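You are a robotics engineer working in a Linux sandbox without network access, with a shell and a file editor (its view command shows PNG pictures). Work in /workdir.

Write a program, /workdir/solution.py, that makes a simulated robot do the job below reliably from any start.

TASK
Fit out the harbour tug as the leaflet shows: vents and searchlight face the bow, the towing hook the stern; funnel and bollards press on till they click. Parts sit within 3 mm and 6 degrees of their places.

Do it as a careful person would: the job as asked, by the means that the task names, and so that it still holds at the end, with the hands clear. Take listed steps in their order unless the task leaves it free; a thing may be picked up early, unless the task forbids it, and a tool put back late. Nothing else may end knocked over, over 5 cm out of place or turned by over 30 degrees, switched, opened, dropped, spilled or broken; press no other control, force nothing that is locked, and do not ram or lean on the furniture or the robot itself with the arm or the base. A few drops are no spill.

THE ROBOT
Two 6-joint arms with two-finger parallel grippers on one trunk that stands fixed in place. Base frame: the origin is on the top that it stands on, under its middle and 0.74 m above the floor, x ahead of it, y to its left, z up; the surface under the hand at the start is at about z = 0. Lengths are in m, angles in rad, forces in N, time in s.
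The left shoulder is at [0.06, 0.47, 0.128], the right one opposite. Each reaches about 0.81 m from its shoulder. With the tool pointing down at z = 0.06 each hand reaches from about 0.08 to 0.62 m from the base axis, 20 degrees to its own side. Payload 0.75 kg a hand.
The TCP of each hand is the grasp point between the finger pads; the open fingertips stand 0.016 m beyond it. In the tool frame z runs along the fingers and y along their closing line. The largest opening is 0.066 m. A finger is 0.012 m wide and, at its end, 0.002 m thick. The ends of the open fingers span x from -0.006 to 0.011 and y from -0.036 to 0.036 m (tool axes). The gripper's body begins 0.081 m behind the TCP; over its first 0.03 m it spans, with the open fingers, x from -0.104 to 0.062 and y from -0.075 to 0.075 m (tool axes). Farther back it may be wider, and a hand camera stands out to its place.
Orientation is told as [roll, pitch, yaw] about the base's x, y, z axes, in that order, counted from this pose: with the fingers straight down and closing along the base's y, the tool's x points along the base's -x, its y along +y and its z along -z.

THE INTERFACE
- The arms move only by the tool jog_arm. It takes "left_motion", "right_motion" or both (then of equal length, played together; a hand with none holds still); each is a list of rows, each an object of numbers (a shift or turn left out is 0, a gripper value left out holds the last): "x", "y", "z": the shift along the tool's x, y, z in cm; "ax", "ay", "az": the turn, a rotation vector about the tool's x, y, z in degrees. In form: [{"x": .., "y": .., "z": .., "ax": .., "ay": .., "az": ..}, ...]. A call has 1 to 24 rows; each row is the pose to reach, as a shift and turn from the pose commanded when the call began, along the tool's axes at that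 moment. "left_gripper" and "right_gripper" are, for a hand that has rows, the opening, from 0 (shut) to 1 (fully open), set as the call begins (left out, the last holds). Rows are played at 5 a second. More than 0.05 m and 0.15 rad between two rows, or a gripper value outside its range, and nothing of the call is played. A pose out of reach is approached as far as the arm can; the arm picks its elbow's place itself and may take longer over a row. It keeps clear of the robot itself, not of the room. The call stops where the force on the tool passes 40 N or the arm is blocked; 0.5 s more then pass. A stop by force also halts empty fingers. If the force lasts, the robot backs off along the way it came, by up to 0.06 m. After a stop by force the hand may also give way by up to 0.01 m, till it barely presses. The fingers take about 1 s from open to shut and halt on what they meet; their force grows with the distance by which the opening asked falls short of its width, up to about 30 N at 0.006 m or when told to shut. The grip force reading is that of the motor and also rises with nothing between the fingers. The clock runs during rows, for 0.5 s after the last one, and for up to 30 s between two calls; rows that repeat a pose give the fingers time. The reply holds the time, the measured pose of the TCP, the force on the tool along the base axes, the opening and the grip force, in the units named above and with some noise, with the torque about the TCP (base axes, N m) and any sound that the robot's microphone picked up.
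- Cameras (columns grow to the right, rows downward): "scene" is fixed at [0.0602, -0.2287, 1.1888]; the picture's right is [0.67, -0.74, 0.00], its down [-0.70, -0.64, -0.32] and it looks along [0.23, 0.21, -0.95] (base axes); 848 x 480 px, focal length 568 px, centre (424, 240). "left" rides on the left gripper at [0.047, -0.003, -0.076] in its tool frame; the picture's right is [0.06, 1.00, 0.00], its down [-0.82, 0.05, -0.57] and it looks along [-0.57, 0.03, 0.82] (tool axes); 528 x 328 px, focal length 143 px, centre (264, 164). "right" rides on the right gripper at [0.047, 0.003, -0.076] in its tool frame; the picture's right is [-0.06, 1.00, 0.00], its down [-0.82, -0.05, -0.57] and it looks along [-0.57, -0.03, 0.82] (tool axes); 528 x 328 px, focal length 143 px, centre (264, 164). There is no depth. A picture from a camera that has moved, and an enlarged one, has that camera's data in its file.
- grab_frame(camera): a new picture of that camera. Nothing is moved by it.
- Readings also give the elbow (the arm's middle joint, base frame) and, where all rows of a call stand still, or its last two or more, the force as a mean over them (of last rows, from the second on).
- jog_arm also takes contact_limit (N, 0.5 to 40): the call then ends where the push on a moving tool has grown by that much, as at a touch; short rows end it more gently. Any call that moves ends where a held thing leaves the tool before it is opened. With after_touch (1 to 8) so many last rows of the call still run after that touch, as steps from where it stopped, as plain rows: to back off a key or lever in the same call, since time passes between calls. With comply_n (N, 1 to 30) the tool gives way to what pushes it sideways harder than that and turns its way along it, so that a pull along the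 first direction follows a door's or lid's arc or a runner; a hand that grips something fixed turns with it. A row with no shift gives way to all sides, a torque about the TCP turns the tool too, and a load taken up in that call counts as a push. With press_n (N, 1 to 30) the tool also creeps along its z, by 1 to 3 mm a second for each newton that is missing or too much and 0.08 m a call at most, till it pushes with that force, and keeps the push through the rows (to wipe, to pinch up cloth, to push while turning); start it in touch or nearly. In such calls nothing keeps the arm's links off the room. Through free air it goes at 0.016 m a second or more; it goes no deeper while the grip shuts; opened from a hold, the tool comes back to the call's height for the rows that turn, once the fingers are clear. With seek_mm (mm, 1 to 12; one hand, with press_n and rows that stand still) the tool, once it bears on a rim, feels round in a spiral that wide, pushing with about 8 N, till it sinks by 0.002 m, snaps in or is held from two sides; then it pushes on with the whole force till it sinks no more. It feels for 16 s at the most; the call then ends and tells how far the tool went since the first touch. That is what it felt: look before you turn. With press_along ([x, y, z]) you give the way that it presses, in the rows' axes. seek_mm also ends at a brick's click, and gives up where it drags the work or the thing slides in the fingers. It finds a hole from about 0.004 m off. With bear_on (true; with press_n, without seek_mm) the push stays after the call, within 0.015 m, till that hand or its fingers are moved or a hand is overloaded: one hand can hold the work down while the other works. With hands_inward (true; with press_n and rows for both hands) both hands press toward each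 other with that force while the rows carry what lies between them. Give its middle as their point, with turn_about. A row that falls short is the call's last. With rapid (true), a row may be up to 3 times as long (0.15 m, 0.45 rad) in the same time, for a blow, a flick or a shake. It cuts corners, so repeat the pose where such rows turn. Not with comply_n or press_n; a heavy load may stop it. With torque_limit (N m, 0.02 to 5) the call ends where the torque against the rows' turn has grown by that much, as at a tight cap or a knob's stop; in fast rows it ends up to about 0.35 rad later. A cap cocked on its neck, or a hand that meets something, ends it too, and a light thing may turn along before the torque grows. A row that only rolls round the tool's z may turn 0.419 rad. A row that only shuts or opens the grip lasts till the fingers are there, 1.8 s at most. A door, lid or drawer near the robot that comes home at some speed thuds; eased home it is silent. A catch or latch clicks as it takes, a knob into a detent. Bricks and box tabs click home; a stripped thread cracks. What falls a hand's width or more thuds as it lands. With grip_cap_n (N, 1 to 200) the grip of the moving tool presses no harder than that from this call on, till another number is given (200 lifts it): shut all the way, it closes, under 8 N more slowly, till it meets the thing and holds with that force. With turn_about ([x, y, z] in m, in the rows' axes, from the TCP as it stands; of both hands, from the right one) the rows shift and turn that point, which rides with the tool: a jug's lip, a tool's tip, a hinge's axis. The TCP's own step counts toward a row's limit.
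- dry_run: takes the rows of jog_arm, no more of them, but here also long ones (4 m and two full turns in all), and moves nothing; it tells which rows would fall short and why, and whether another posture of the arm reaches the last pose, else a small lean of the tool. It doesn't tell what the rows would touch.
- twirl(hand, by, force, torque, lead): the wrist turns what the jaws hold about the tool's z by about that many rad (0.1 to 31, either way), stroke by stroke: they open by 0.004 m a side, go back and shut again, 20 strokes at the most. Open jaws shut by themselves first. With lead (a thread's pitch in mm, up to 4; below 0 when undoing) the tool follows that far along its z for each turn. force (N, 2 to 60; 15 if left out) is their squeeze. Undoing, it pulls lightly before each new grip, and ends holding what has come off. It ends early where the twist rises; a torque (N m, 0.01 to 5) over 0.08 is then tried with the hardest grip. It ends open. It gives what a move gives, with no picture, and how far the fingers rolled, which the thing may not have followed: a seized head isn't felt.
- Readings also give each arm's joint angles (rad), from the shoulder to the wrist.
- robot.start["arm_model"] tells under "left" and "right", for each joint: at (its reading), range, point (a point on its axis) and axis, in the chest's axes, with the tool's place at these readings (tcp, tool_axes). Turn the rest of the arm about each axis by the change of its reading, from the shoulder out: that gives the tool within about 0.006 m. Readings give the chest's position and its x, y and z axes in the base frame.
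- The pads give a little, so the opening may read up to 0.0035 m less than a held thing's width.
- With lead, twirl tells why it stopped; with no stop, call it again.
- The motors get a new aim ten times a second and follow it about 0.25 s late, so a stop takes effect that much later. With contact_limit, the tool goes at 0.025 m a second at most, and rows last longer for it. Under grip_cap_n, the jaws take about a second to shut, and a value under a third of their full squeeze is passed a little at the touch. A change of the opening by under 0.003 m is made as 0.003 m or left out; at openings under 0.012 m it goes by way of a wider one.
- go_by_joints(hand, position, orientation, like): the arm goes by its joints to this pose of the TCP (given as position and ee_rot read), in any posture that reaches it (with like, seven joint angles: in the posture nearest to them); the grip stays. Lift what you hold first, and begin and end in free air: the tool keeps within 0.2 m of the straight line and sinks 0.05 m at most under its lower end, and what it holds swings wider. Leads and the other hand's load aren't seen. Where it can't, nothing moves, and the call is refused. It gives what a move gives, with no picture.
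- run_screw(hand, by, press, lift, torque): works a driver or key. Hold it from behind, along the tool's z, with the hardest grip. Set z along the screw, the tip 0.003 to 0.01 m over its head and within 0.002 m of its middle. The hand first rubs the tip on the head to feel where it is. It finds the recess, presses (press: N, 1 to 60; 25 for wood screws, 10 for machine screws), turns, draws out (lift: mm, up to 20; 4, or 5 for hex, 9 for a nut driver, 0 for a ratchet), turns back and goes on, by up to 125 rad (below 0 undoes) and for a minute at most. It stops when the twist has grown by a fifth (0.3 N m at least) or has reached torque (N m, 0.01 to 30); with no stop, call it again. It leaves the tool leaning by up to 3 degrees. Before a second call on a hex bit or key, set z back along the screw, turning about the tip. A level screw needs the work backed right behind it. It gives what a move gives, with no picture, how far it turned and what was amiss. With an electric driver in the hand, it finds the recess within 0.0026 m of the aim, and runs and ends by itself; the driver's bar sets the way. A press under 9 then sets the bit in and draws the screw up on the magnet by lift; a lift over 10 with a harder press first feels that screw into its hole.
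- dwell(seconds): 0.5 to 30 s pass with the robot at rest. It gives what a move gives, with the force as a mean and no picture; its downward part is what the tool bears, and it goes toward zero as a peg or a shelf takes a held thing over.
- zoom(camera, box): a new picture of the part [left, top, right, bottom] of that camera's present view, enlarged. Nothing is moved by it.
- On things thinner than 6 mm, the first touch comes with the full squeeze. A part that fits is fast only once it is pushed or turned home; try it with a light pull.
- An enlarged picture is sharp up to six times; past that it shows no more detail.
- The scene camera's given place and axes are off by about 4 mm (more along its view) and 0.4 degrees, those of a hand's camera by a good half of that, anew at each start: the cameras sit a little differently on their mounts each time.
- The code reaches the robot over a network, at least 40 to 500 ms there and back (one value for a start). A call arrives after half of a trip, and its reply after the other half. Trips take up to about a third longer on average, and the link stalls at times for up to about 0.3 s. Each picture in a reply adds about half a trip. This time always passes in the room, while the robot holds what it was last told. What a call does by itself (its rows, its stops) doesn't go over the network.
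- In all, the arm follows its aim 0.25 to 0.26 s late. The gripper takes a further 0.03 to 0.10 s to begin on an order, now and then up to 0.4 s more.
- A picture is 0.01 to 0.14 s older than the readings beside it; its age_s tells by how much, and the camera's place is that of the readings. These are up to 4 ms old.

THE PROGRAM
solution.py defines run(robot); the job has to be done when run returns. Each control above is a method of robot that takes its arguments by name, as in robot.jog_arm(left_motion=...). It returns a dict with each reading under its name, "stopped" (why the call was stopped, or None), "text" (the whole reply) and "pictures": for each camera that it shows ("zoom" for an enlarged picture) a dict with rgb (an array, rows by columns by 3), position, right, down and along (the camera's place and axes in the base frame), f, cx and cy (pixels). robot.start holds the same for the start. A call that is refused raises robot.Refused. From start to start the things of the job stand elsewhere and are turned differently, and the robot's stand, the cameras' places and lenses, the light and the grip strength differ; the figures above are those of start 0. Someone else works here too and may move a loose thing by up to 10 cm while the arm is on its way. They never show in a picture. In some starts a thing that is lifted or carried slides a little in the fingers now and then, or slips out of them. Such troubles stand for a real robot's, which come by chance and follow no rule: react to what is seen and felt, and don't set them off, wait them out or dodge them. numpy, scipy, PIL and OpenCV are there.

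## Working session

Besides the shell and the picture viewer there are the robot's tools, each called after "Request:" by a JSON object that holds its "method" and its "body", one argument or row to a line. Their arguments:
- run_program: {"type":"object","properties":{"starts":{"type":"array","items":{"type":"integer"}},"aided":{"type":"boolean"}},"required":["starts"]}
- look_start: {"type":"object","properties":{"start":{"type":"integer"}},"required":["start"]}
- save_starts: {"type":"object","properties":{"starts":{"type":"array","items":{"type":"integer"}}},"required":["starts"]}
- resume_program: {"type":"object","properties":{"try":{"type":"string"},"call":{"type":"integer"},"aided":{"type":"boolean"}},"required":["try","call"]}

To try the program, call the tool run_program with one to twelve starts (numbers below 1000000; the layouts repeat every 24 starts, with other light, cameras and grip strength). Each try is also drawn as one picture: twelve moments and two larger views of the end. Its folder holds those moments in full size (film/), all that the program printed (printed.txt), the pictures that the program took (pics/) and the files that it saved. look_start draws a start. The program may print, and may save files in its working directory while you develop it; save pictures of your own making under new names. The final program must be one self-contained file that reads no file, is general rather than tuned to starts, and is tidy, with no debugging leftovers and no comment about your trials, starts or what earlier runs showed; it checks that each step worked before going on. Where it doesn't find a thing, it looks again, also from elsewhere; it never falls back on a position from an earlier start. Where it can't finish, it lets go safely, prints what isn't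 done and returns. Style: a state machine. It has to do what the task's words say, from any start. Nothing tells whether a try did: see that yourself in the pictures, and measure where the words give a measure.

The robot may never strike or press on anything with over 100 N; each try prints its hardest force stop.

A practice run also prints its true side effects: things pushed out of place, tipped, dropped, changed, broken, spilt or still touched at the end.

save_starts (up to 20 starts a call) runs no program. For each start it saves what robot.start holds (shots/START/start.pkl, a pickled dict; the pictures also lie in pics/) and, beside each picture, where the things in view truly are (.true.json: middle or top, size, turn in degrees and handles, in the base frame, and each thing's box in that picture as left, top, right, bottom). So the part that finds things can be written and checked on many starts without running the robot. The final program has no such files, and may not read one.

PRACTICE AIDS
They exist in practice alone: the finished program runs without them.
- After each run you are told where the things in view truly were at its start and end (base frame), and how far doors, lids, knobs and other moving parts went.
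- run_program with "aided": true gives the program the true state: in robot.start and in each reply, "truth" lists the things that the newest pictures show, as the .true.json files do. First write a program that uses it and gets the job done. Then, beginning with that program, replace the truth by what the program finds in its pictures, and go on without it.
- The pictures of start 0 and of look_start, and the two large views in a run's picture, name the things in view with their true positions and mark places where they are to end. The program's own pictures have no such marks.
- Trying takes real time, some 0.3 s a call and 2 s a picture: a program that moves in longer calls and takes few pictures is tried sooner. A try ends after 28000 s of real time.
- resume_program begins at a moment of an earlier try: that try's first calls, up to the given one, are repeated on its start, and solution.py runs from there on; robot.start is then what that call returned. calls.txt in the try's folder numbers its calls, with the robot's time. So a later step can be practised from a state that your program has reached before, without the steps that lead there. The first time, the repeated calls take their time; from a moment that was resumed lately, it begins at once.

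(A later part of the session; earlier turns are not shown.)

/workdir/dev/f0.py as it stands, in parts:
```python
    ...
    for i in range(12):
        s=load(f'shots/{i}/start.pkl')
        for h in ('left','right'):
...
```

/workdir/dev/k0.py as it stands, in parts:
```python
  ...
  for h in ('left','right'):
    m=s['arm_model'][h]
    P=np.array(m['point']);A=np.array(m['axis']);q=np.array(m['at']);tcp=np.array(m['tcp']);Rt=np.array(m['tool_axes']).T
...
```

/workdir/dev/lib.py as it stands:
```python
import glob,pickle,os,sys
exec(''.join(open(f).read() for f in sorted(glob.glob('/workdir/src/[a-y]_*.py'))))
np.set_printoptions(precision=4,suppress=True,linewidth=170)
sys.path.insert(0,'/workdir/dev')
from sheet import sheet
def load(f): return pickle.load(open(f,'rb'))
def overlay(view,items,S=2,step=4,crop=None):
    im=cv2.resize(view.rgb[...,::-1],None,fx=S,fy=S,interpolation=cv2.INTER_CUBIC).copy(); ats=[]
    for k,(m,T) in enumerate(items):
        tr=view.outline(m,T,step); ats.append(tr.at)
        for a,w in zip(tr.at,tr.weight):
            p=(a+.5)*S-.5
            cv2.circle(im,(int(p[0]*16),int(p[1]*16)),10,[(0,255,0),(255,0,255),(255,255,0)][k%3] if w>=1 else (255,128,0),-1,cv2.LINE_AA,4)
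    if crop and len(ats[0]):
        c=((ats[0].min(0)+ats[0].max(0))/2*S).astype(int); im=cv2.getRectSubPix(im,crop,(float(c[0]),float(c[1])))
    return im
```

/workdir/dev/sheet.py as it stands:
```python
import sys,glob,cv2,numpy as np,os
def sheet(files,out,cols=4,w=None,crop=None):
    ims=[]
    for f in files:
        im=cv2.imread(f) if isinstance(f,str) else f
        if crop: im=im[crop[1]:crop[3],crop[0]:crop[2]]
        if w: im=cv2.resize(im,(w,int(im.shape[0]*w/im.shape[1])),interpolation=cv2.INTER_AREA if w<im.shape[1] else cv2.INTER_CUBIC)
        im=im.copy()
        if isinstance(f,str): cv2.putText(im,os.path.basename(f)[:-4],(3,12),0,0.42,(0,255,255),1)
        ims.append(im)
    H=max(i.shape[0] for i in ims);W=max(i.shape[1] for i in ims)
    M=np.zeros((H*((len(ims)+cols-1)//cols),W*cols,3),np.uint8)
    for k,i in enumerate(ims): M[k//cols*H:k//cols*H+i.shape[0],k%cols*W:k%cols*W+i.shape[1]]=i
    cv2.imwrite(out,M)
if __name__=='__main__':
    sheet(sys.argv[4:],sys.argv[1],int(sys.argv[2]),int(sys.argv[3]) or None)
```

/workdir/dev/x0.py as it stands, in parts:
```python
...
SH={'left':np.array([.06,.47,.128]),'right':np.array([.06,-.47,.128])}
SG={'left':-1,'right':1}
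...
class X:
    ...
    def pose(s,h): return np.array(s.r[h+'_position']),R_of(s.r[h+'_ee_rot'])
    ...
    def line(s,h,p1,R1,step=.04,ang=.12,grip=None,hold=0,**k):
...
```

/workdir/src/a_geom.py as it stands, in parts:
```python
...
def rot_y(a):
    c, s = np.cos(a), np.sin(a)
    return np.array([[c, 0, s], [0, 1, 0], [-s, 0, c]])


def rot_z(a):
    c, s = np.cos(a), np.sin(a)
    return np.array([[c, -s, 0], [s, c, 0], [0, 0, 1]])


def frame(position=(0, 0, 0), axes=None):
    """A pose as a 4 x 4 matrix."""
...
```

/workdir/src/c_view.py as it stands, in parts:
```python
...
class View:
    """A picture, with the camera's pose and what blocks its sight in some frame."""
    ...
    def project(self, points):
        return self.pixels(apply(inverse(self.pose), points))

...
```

```bash
cd /workdir && tail -40 runs/008_start1/solution.py | head -60; python3 - <<'E'
import pickle
L=pickle.load(open('runs/008_start1/log.pkl','rb')); print(len(L), L[0])
p,Ts,Tsc=pickle.load(open('dev/h2.pkl','rb')); print({k:round(float(v),2) for k,v in p.items()})
for k,v in pickle.load(open('dev/pp.pkl','rb')).items(): print(k,{a:round(float(b),2) for a,b in v.items()})
E
```

```text
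        s.robot=robot; s.r=robot.start; s.n=0; s.truth=robot.start.get('truth')
    def pose(s,h): return np.array(s.r[h+'_position']),R_of(s.r[h+'_ee_rot'])
    def q(s,h): return np.array(s.r[h+'_joint angles'])[[0,1,3,4,5,6]]
    def go(s,h,p,R):
        q=ik(h,np.array(p),R)
        s.r=s.robot.go_by_joints(hand=h,position=[float(v) for v in p],orientation=rpy_of(R),like=[float(v) for v in np.insert(q,2,0)])
        s.cmd=getattr(s,'cmd',{}); s.cmd[h]=(np.array(p,float),R)
    def line(s,h,p1,R1,step=.04,ang=.12,grip=None,hold=0,**k):
        p0,R0=s.cmd[h]; p1=np.array(p1,float)
        d=R0.T@(p1-p0); w=Rot.from_matrix(R0.T@R1).as_rotvec()
        n=max(1,int(np.ceil(max(np.linalg.norm(d)/step,np.linalg.norm(w)/ang))))
        if n+hold>24:
            s.line(h,(p0+p1)/2,R0@Rot.from_rotvec(w/2).as_matrix(),step,ang,grip); return s.line(h,p1,R1,step,ang,grip,hold,**k)
        rows=[dict(zip(['x','y','z','ax','ay','az'],[float(v) for v in list(d*100*i/n)+list(np.degrees(w)*i/n)])) for i in list(range(1,n+1))+[n]*hold]
        a={h+'_motion':rows}; a.update(k)
        if grip is not None: a[h+'_gripper']=grip
        s.r=s.robot.jog_arm(**a); s.cmd[h]=(p1,R1)
        if s.r['stopped']: print('STOP',s.r['stopped'])
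    def snap(s,cam,name,box=None):
        r=s.robot.grab_frame(camera=cam) if box is None else s.robot.zoom(camera=cam,box=[float(v) for v in box])
        pic=list(r['pictures'].values())[0]; d=dict(pic); d['cam']=cam; d['read']={k:v for k,v in s.r.items() if k not in('pictures','text','truth')}; d['truth']=r.get('truth')
        os.makedirs('d',exist_ok=True); pickle.dump(d,open(f'd/{name}.pkl','wb')); cv2.imwrite(f'd/{name}.png',pic['rgb'][...,::-1]); return pic
def run(robot):
    x=X(robot); rng=np.random.default_rng(1)
    x.go('right',[0.2,-0.35,0.3],R_of([0,0,0]))
    x.go('left',[0.2,0.06,0.20],R_of([0,0,0]))
    x.line('left',*x.cmd['left'],grip=.5,hold=5)
    x.go('right',[0.2,-0.14,0.30],R_of([0,-0.95,1.57]))
    for k,yaw in enumerate((0,-1.57,-0.8,1.57)):
        x.line('left',x.cmd['left'][0],R_of([0,0,yaw]))
        x.snap('right',f'other{k}',[264-140,60,264+140,234]); x.snap('right',f'otherz{k}',[264-50,70,264+50,132])
    x.go('right',[0.2,-0.5,0.3],R_of([0,0,0]))
    log=[]
    for h,p,r in (('left',[0.3,0.1,0.17],[0,0,0]),('left',[0.25,0.35,0.12],[0,0,1]),('right',[0.3,-0.1,0.17],[0,.5,0])):
        x.go(h,p,R_of(r)); q0=ik(h,*x.cmd[h]); 
        for d in [0,.006,.012,.018,.024,.030,.032,.034,.035,.036,.030,.024,.018,.012,.006,0,-.006,-.012,-.014,-.015,-.016,.03,-.03,.06,-.06]:
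            x.line(h,*fk(h,q0+d)); q=ik(h,*x.pose(h)); log.append((h,q0+d,q,x.r[h+'_force'],x.r[h+'_wrist_torque']))
            print(h[0],'%6.1f'%(d*1000),((q0+d-q)*1000).round(1),((q-q0)*1000).round(1))
        x.go(h,[0.2,0.5*(1 if h=='left' else -1),0.3],R_of([0,0,0]))
    pickle.dump(log,open('log.pkl','wb'))
75 ('left', array([0.99537168, 0.28849853, 1.37802096, 0.        , 1.47507317,
       0.99537168]), array([ 9.97351852e-01,  2.92788834e-01,  1.37972650e+00, -1.93444709e-04,
        1.47490509e+00,  9.97363434e-01]), [-0.2, -0.2, 4.5], [0.28, 0.05, 0.0])
{'w': 3.35, 'h': -0.58, 'hx0': 4.11, 'hx1': 95.0, 'hy': 28.74, 'px0': -154.0, 'py0': 36.21, 'px1': 127.49, 'py1': 39.24, 'pd': 5.68, 'ph': 6.99, 'pc': 0.02, 'pt': 5.37, 'lx': -163.81, 'll': 21.37, 'lw': 5.69, 'tx': -108.86, 'ts': 5.67, 'mx': 115.74, 'ms': 5.76, 'wx': 159.84, 'wl': 7.71, 'ww': 17.57, 'sh': 6.87, 'sc': 4.5, 'si': -0.12, 'mh': 6.66, 'x0': -208.31, 'x1': 224.84, 'deck': 90.0, 'b1': 14.4, 'b2': 23.94, 'b3': 33.11, 'b4': 41.3, 'b5': 49.09, 'b6': 54.69, 'b7': 58.89, 'b8': 61.99, 'b9': 64.97, 'b10': 66.86, 'b11': 67.96, 'b12': 68.53, 'b13': 68.79, 'b14': 68.84, 'b15': 68.75, 'b16': 68.44, 'b17': 67.52, 'b18': 65.81, 'b19': 63.15, 'b20': 59.24, 'b21': 54.01, 'b22': 47.03, 'b23': 40.38, 'b24': 32.37, 'b25': 22.04, 'b26': 12.16, 'z0': 7.27, 'z1': 7.18, 'z2': 7.2, 'z3': 7.11, 'z4': 7.24, 'z5': 8.67, 'z6': 12.45, 'z7': 17.22, 'z8': 21.78}
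ballast weight {'l': 34.0, 'w': 25.37, 'h': 22.48, 'r': 0.55}
battery pack {'l': 35.0, 'w': 18.88, 'h': 25.04, 'r': 1.64, 's': 5.91}
radio receiver {'l': 28.0, 'w': 21.9, 'h': 21.3, 'r': 1.96, 'a': 17.91, 'b': 6.07}
drive motor {'l': 35.0, 'w': 23.58, 'h': 1.86, 'd': 20.28, 'cl': 28.49, 'z': 14.91, 'b': 5.9, 'sl': 22.92, 'sw': 13.09}
engine casing {'l': 92.0, 'w': 57.74, 'h': 35.62, 'r': 1.2, 'fx': 20.09, 'fd': 13.89, 'fh': 9.94, 'vx': -23.84, 'vy': 18.0, 'vs': 6.17, 'vh': 8.23, 'pz': 24.17, 'pd': 7.17, 'px': 22.97}
deckhouse {'l': 92.0, 'w': 58.32, 'h': 41.55, 'r': 1.31, 'sx': 14.32, 'sl': 20.61, 'sw': 27.87, 'sh': 8.43, 'rx': -27.95, 'rd': 18.68, 'ri': 9.68, 'rh': 3.14, 'pz': 29.73, 'pd': 7.92, 'px': 30.54}
wheelhouse {'l': 43.98, 'w': 46.0, 'h': 34.54, 'r': 1.66, 'sl': 24.03, 'sw': 28.1, 'sh': 5.02, 'z0': 15.19, 'z1': 27.46, 'a': 36.14, 'b': 38.67}
wheelhouse roof {'l': 50.07, 'w': 54.0, 'h': 9.07, 'r': 1.3, 's': 5.85, 'sh': 9.48}
tug searchlight {'b': 12.74, 'h': 11.55, 'd': 15.0, 'l': 14.95, 'z': 17.53, 'e': 13.01}
mast {'b': 18.1, 'h': 15.47, 'd0': 7.48, 'd1': 5.51, 'yz': 101.84, 'yl': 44.0, 'yd': 3.1, 'bd': 7.62, 'top': 130.61}
anchor winch {'l': 21.89, 'w': 32.0, 'h': 9.66, 'r': 0.61, 'z': 18.65, 'fd': 18.34, 'fo': 13.88, 'fi': 10.7, 'dd': 11.95}
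towing post {'b': 14.0, 'h': 26.71, 'r': 1.97, 'z': 20.33, 'd': 3.95, 'a': 6.75, 'x2': -14.43, 'z2': 27.96}
funnel {'d': 32.0, 'a': 33.99, 'b': 45.96, 'h': 61.84, 'hd': 14.51}
cowl vent {'b': 13.0, 'h': 11.68, 'n': 9.02, 'z': 33.83, 'd0': 9.32, 'd1': 16.68, 'd2': 15.42, 'x0': -4.17, 'x1': 8.01, 't': -2.88, 'di': 16.75}
```

```bash
cd /workdir && python3 - <<'E'
import sys; sys.path.insert(0,'dev')
from lib import *
ims=[]
for i in range(12):
    s=load(f'shots/{i}/start.pkl'); v=View(s['pictures']['scene'])
    print(i,s['arm_model']['left']['point'][1],s['arm_model']['right']['point'][1],s['chest position'],v.pose[:3,3],round(v.f),s['left_position'],s['right_position'])
    X,Y=np.meshgrid(np.arange(.85,-.25,-.002),np.arange(.75,-.75,-.002),indexing='ij')
    at=v.project(np.stack([X,Y,0*X],-1)).astype(np.float32)
    im=cv2.remap(v.rgb[...,::-1],at,None,cv2.INTER_CUBIC)
    for x in np.arange(0,.81,.2): cv2.line(im,(0,int((.85-x)/.002)),(12,int((.85-x)/.002)),(0,255,255))
    cv2.drawMarker(im,(375,425),(0,255,255),0,8); cv2.putText(im,str(i),(20,20),0,.6,(0,255,255)); ims.append(im)
sheet(ims,'t1.png',3,650)
E
```

```text
0 [0.06, 0.47, 0.0] [0.06, -0.47, 0.0] [-0.0001, -0.0001, 0.128] [ 0.0602 -0.2287  1.1888] 568 [0.3028, 0.1827, 0.299] [0.3334, -0.114, 0.2537]
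1 [0.06, 0.47, 0.0] [0.06, -0.47, 0.0] [0.0001, -0.0001, 0.128] [ 0.0747 -0.0761  1.1287] 559 [0.3328, 0.2535, 0.2818] [0.3006, -0.4703, 0.3243]
2 [0.06, 0.47, 0.0] [0.06, -0.47, 0.0] [-0.0002, -0.0001, 0.128] [0.1269 0.153  1.1106] 562 [0.3311, 0.1208, 0.2536] [0.3303, -0.1218, 0.2536]
3 [0.06, 0.47, 0.0] [0.06, -0.47, 0.0] [-0.0002, 0.0002, 0.128] [-0.0386  0.294   1.502 ] 659 [0.3224, 0.1428, 0.254] [0.3339, -0.1137, 0.2536]
4 [0.06, 0.47, 0.0] [0.06, -0.47, 0.0] [0.0001, -0.0001, 0.1279] [-0.5264 -0.5588  0.5587] 659 [0.3253, 0.1352, 0.2532] [0.3237, -0.1402, 0.2785]
5 [0.06, 0.47, 0.0] [0.06, -0.47, 0.0] [-0.0001, 0.0, 0.128] [0.0151 0.1833 1.1368] 631 [0.3003, 0.4701, 0.3057] [0.2911, -0.3006, 0.3116]
6 [0.06, 0.47, 0.0] [0.06, -0.47, 0.0] [0.0, 0.0, 0.1279] [-0.0702 -0.0028  1.1395] 539 [0.3059, 0.1767, 0.2539] [0.2872, -0.0348, 0.2534]
7 [0.06, 0.47, 0.0] [0.06, -0.47, 0.0] [-0.0, -0.0001, 0.1278] [0.037  0.2355 1.0635] 572 [0.316, 0.1576, 0.2855] [0.3345, -0.1135, 0.2529]
8 [0.06, 0.47, 0.0] [0.06, -0.47, 0.0] [0.0002, -0.0, 0.1279] [-0.1429 -0.1287  1.4435] 650 [0.3424, 0.0833, 0.2525] [0.35, -0.2986, 0.2957]
9 [0.06, 0.47, 0.0] [0.06, -0.47, 0.0] [0.0001, 0.0001, 0.1281] [0.0672 0.0512 1.1148] 609 [0.2726, 0.0941, 0.2755] [0.3299, -0.124, 0.2535]
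10 [0.06, 0.47, 0.0] [0.06, -0.47, 0.0] [-0.0001, -0.0, 0.1281] [-0.0572  0.3331  1.1169] 643 [0.3206, 0.1477, 0.2803] [0.3236, -0.1402, 0.2534]
11 [0.06, 0.47, 0.0] [0.06, -0.47, 0.0] [-0.0002, 0.0, 0.128] [-0.0437 -0.2515  1.0373] 467 [0.2866, 0.0326, 0.2524] [0.3229, -0.2653, 0.2796]
```

View /workdir/t1.png

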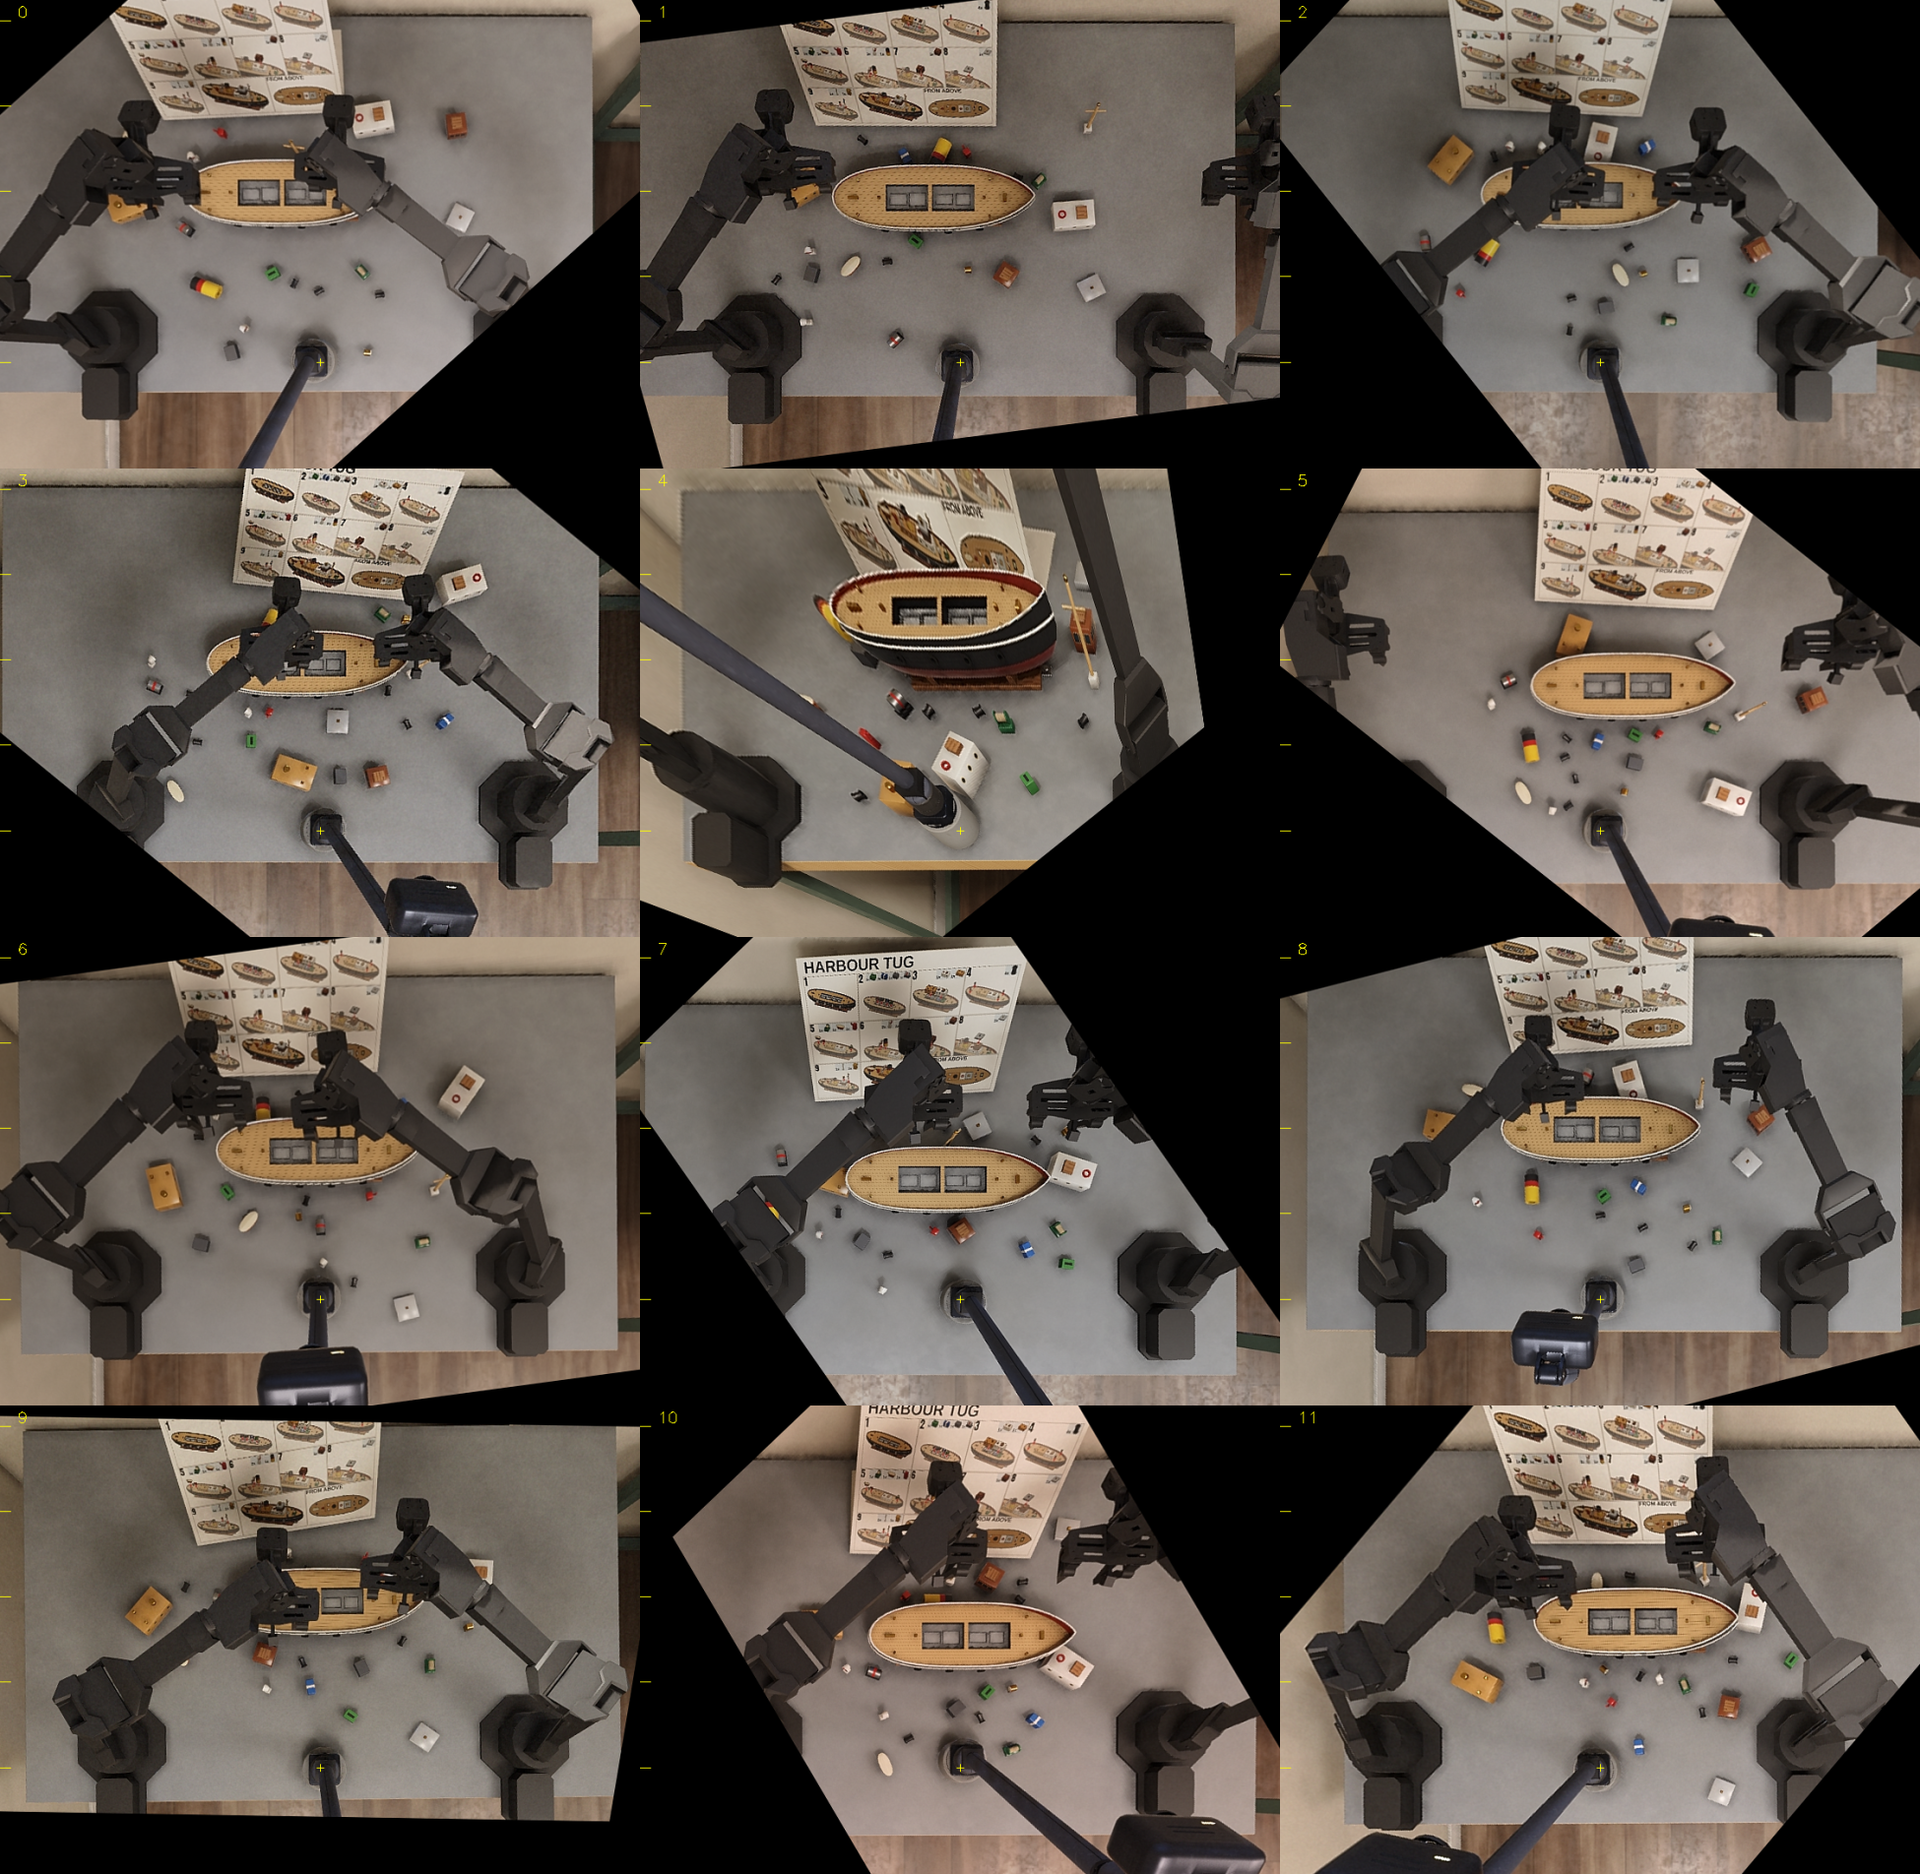

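```bash
cd /workdir && cat > dev/k2.py <<'E'
from lib import *
import x0
def chain(h,q):
    s=x0.SG[h]; P=[];A=[]; R=np.eye(3); o=x0.SH[h].copy()
    for j,(ax,ln) in enumerate([(2,0),(1,[.0595,0,.3]),(1,[0,0,.3]),(2,0),(1,0),(2,[0,0,.2])]):
        P.append(o.copy()); A.append(R[:,ax]*(s if ax==2 else 1)); R=R@(rot_z(s*q[j]) if ax==2 else rot_y(q[j])); o=o+R@(np.zeros(3)+ln)
    return np.array(P),np.array(A),frame(o,R)
for f in ('runs/008_start1/log.pkl','runs/008_start3/log.pkl'):
    L=load(f)
    for k in range(3):
        T=[];D=[]
        for h,qc,q,F,M in L[k*25:k*25+25]:
            P,A,Tt=chain(h,q); J=np.c_[np.cross(A,Tt[:3,3]-P),A]; T.append(J@np.r_[F,M]); D.append(qc-q)
        T=np.array(T);D=np.array(D)
        print(h,'reach',np.hypot(*(Tt[:2,3]-P[0,:2])).round(2))
        for j in range(6):
            c=np.polyfit(D[:,j],T[:,j],1); print('  j',j+1,'slope %.0f icpt %.2f'%tuple(c),'res %.3f'%np.std(T[:,j]-np.polyval(c,D[:,j])),'tau up/down',T[[3,4,5,21,23],j].round(2),T[[13,14,15,22,24],j].round(2),'lead',(D[[3,4,5,21,23],j]*1e3).round(1),(D[[13,14,15,22,24],j]*1e3).round(1))
E
python3 dev/k2.py
```

```text
left reach 0.46
  j 1 slope -23 icpt 0.01 res 0.211 tau up/down [ 0.09  0.48 -0.36 -0.07  0.12] [-0.01 -0.2   0.41  0.17  0.26] lead [ 2.7  0.5  4.   4.1 -0.3] [-1.6 -2.5 -4.7  1.1  0.1]
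  j 2 slope -151 icpt -2.00 res 0.561 tau up/down [-1.32 -1.64 -1.64 -1.47 -1.84] [1.95 2.9  2.85 2.64 2.61] lead [-3.5 -2.  -5.7 -4.  -6.3] [-28.3 -30.4 -33.2 -30.6 -29.7]
  j 3 slope -144 icpt -1.20 res 0.915 tau up/down [-1.13 -1.7  -1.2  -0.98 -1.52] [0.26 1.62 1.33 0.84 1.6 ] lead [-2.5 -2.2  0.5  0.3  2.2] [-12.  -16.7 -13.5 -15.5 -16.8]
  j 4 slope -28 icpt 0.00 res 0.121 tau up/down [-0.03  0.09 -0.27 -0.15  0.01] [0.08 0.02 0.25 0.21 0.28] lead [2.  4.6 1.5 1.6 5.3] [-5.8 -2.3 -1.9 -1.7 -4.5]
  j 5 slope 8 icpt -0.21 res 0.564 tau up/down [-0.36 -0.56 -0.18 -0.16 -0.34] [-0.67 -0.09 -0.51 -0.53  0.11] lead [2.8 4.5 1.7 5.3 3.4] [-4.5 -1.8 -5.7 -7.4 -7.7]
  j 6 slope -5 icpt 0.01 res 0.025 tau up/down [-0.06 -0.06 -0.01  0.   -0.01] [ 0.06  0.06 -0.    0.04  0.  ] lead [5.3 2.  6.6 2.5 4.7] [ 0.3 -0.4 -1.8  0.6 -4.5]
left reach 0.25
  j 1 slope -10 icpt -0.02 res 0.119 tau up/down [-0.09  0.07 -0.03  0.02 -0.07] [ 0.01 -0.01  0.04  0.05  0.04] lead [ 0.   0.5  0.3 -1.3 -2.7] [ 0.5  0.1 -0.1 -2.3 -7.6]
  j 2 slope -138 icpt -0.82 res 0.401 tau up/down [-1.12 -0.84 -1.11 -1.01 -0.86] [1.46 1.39 1.36 1.4  1.6 ] lead [ 1.4  1.4 -1.1  1.3  4.5] [-14.6 -14.1 -13.5 -13.3 -15.4]
  j 3 slope -197 icpt -1.37 res 0.602 tau up/down [-2.04 -1.29 -1.53 -1.65 -1.31] [1.84 1.3  1.29 1.4  2.24] lead [-2.4  0.6  1.2  0.  -2.7] [-14.3 -15.7 -15.3 -18.6 -16.4]
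  j 4 slope -42 icpt -0.01 res 0.123 tau up/down [-0.25 -0.07 -0.13 -0.12 -0.19] [ 0.05 -0.09  0.17  0.2   0.23] lead [4.2 5.3 4.3 4.7 6. ] [-6.1 -0.3 -3.  -3.2 -2.8]
  j 5 slope -50 icpt -0.07 res 0.216 tau up/down [-0.68 -0.42 -0.34 -0.42 -0.19] [ 0.14 -0.04 -0.18  0.12  0.52] lead [3.1 2.4 4.6 5.3 8.2] [-1.  -2.2 -4.2 -4.1 -6.4]
  j 6 slope -5 icpt -0.00 res 0.037 tau up/down [-0.07 -0.04 -0.03 -0.03 -0.05] [0.01 0.01 0.05 0.06 0.04] lead [-1.5  1.1 -5.  -0.8 -4.1] [-3.1  2.7  1.  -4.2 -9.2]
right reach 0.46
  j 1 slope -40 icpt 0.06 res 0.400 tau up/down [-0.25 -0.18 -0.42 -0.22 -0.01] [-0.02 -0.28  0.03 -0.05 -0.01] lead [ 4.1  1.7  3.  -0.8  3.6] [-3.1 -3.1 -3.3  1.5  1.7]
  j 2 slope -110 icpt -1.36 res 0.561 tau up/down [-1.39 -0.69 -1.57 -1.79 -1.4 ] [2.11 2.45 2.7  2.76 2.8 ] lead [-7.7 -6.5 -4.1 -1.7 -3.2] [-30.  -34.2 -34.9 -35.7 -32.3]
  j 3 slope -129 icpt -0.55 res 0.835 tau up/down [-1.16  0.13 -1.43 -1.28 -0.94] [1.57 0.89 0.99 1.13 1.51] lead [ 3.4 -0.4 -3.6 -3.4 -2.9] [-13.3 -16.3 -14.3 -15.2 -18.7]
  j 4 slope 11 icpt -0.15 res 0.135 tau up/down [ 0.05 -0.14  0.05  0.13  0.14] [-0.33 -0.27 -0.22 -0.22 -0.23] lead [5.6 6.5 2.7 8.2 6.2] [ 0.3 -0.3  1.4 -0.4 -3.6]
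  j 5 slope 82 icpt 0.07 res 0.822 tau up/down [-0.34  0.36 -0.28 -0.19 -0.16] [ 0.09 -0.56 -0.58 -0.5  -0.15] lead [1.4 2.4 7.  9.2 7.9] [-3.3 -0.6 -3.9 -2.5 -0.7]
  j 6 slope 7 icpt -0.00 res 0.035 tau up/down [0.06 0.01 0.04 0.05 0.03] [-0.04 -0.04 -0.05 -0.    0.01] lead [3.3 1.7 0.7 3.6 6.4] [-4.7  0.2 -4.2 -0.2 -1.9]
left reach 0.46
  j 1 slope -3 icpt 0.08 res 0.212 tau up/down [-0.08  0.06 -0.37  0.29 -0.14] [ 0.07  0.39 -0.1  -0.    0.31] lead [-0.   2.   2.2  1.2  3.3] [-2.9 -1.3 -1.9 -1.7 -0.4]
  j 2 slope -122 icpt -1.57 res 0.457 tau up/down [-1.17 -0.54 -1.41 -1.78 -1.31] [2.38 1.83 2.04 2.38 1.79] lead [-0.8 -6.5 -1.7 -1.3 -2.9] [-28.4 -28.7 -33.4 -32.1 -29.3]
  j 3 slope -82 icpt -0.73 res 0.997 tau up/down [-0.98  0.97 -1.02 -1.31 -0.8 ] [1.47 0.   0.55 0.85 0.01] lead [-8.8 -2.2 -4.3 -3.4 -0.1] [-11.1 -17.5 -10.8 -14.5 -15.8]
  j 4 slope -33 icpt 0.04 res 0.124 tau up/down [-0.15 -0.13 -0.14  0.   -0.18] [0.14 0.33 0.11 0.14 0.28] lead [ 5.7  3.9 -0.1  4.3  2.1] [-0.4 -5.2 -3.5 -3.1 -1.2]
  j 5 slope 19 icpt -0.18 res 0.630 tau up/down [-0.21  0.75 -0.28 -0.14 -0.16] [ 0.11 -0.72 -0.63 -0.38 -0.68] lead [11.2  2.6  6.6  5.7  4.7] [-6.5 -2.1 -7.9 -8.1 -5.2]
  j 6 slope -7 icpt -0.00 res 0.020 tau up/down [-0.05 -0.06 -0.01 -0.02 -0.03] [0.01 0.02 0.02 0.07 0.01] lead [0.1 2.9 2.9 1.3 7.7] [-2.8 -1.9 -4.8 -6.1 -3.1]
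left reach 0.25
  j 1 slope -22 icpt 0.02 res 0.139 tau up/down [-0.14 -0.07 -0.09 -0.14 -0.04] [ 0.2  -0.12  0.03  0.05  0.26] lead [6.5 2.3 3.3 4.9 4.6] [-2.3  2.4 -4.2 -0.9 -1.7]
  j 2 slope -126 icpt -0.85 res 0.196 tau up/down [-0.88 -0.84 -0.86 -1.01 -0.87] [1.11 1.37 1.27 1.48 1.45] lead [-0.4  1.9 -0.4 -0.2  1.5] [-18.3 -17.3 -17.8 -14.8 -17.6]
  j 3 slope -153 icpt -1.09 res 0.477 tau up/down [-1.5  -0.99 -0.97 -1.42 -1.36] [0.67 1.33 1.28 0.75 1.7 ] lead [-0.5  0.2 -0.1  2.2  0.6] [-12.4 -11.8 -11.9 -15.7 -11.1]
  j 4 slope -42 icpt -0.01 res 0.203 tau up/down [-0.3  -0.21 -0.21 -0.31 -0.16] [ 0.12 -0.01  0.21  0.23  0.4 ] lead [ 0.1  1.8 -0.5  1.   4.7] [-1.5 -5.7  0.1 -5.6 -2.6]
  j 5 slope -39 icpt -0.20 res 0.189 tau up/down [-0.7  -0.32 -0.26 -0.41 -0.49] [-0.12  0.12  0.12 -0.3   0.41] lead [4.1 4.4 6.3 1.6 4.8] [-3.2 -5.9 -5.3 -4.6 -7.1]
  j 6 slope -6 icpt 0.01 res 0.044 tau up/down [-0.05 -0.05 -0.03 -0.06 -0.06] [-0.    0.02  0.05  0.07  0.03] lead [ 2.6 -2.7  2.1  6.9  1.9] [ 0.3  3.1 -4.3 -1.1 -5. ]
right reach 0.46
  j 1 slope 10 icpt 0.13 res 0.490 tau up/down [-0.26 -0.16  0.4   0.1   0.38] [ 0.02 -0.01 -0.25 -0.07 -0.32] lead [ 4.6  2.8  2.4 -1.1 -1.6] [ 0.4 -1.2 -2.8 -1.4  1.7]
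  j 2 slope -92 icpt -1.20 res 0.649 tau up/down [-1.2  -1.76 -0.39 -1.34 -0.83] [1.37 1.28 2.15 2.45 2.09] lead [-5.4 -2.6 -6.4 -4.5 -2.8] [-26.4 -32.2 -36.1 -29.4 -31.2]
  j 3 slope -133 icpt -0.69 res 1.124 tau up/down [-0.7  -1.03  0.67 -0.59  0.33] [1.3  0.49 0.3  0.47 0.23] lead [-2.8 -5.  -3.2 -1.3 -6.7] [ -8.3 -11.9  -8.2 -19.2 -18.2]
  j 4 slope 28 icpt -0.10 res 0.159 tau up/down [-0.06  0.17 -0.09  0.1   0.  ] [-0.22 -0.02 -0.14 -0.12 -0.17] lead [3.2 4.4 5.3 4.5 6.4] [-2.4 -3.   1.6  0.7 -2.1]
  j 5 slope 31 icpt 0.03 res 1.078 tau up/down [-0.07  0.    0.56  0.08  0.5 ] [ 0.28 -0.12 -0.92 -0.86 -0.85] lead [5.2 9.4 3.1 8.  6.7] [-4.1 -7.3 -4.4  0.3 -4.1]
  j 6 slope 3 icpt 0.01 res 0.023 tau up/down [-0.02  0.06  0.01  0.01  0.02] [ 0.   -0.03  0.   -0.02 -0.02] lead [1.  5.6 5.3 2.  3.2] [-5.1 -3.7 -2.2 -8.6 -1.1]
```

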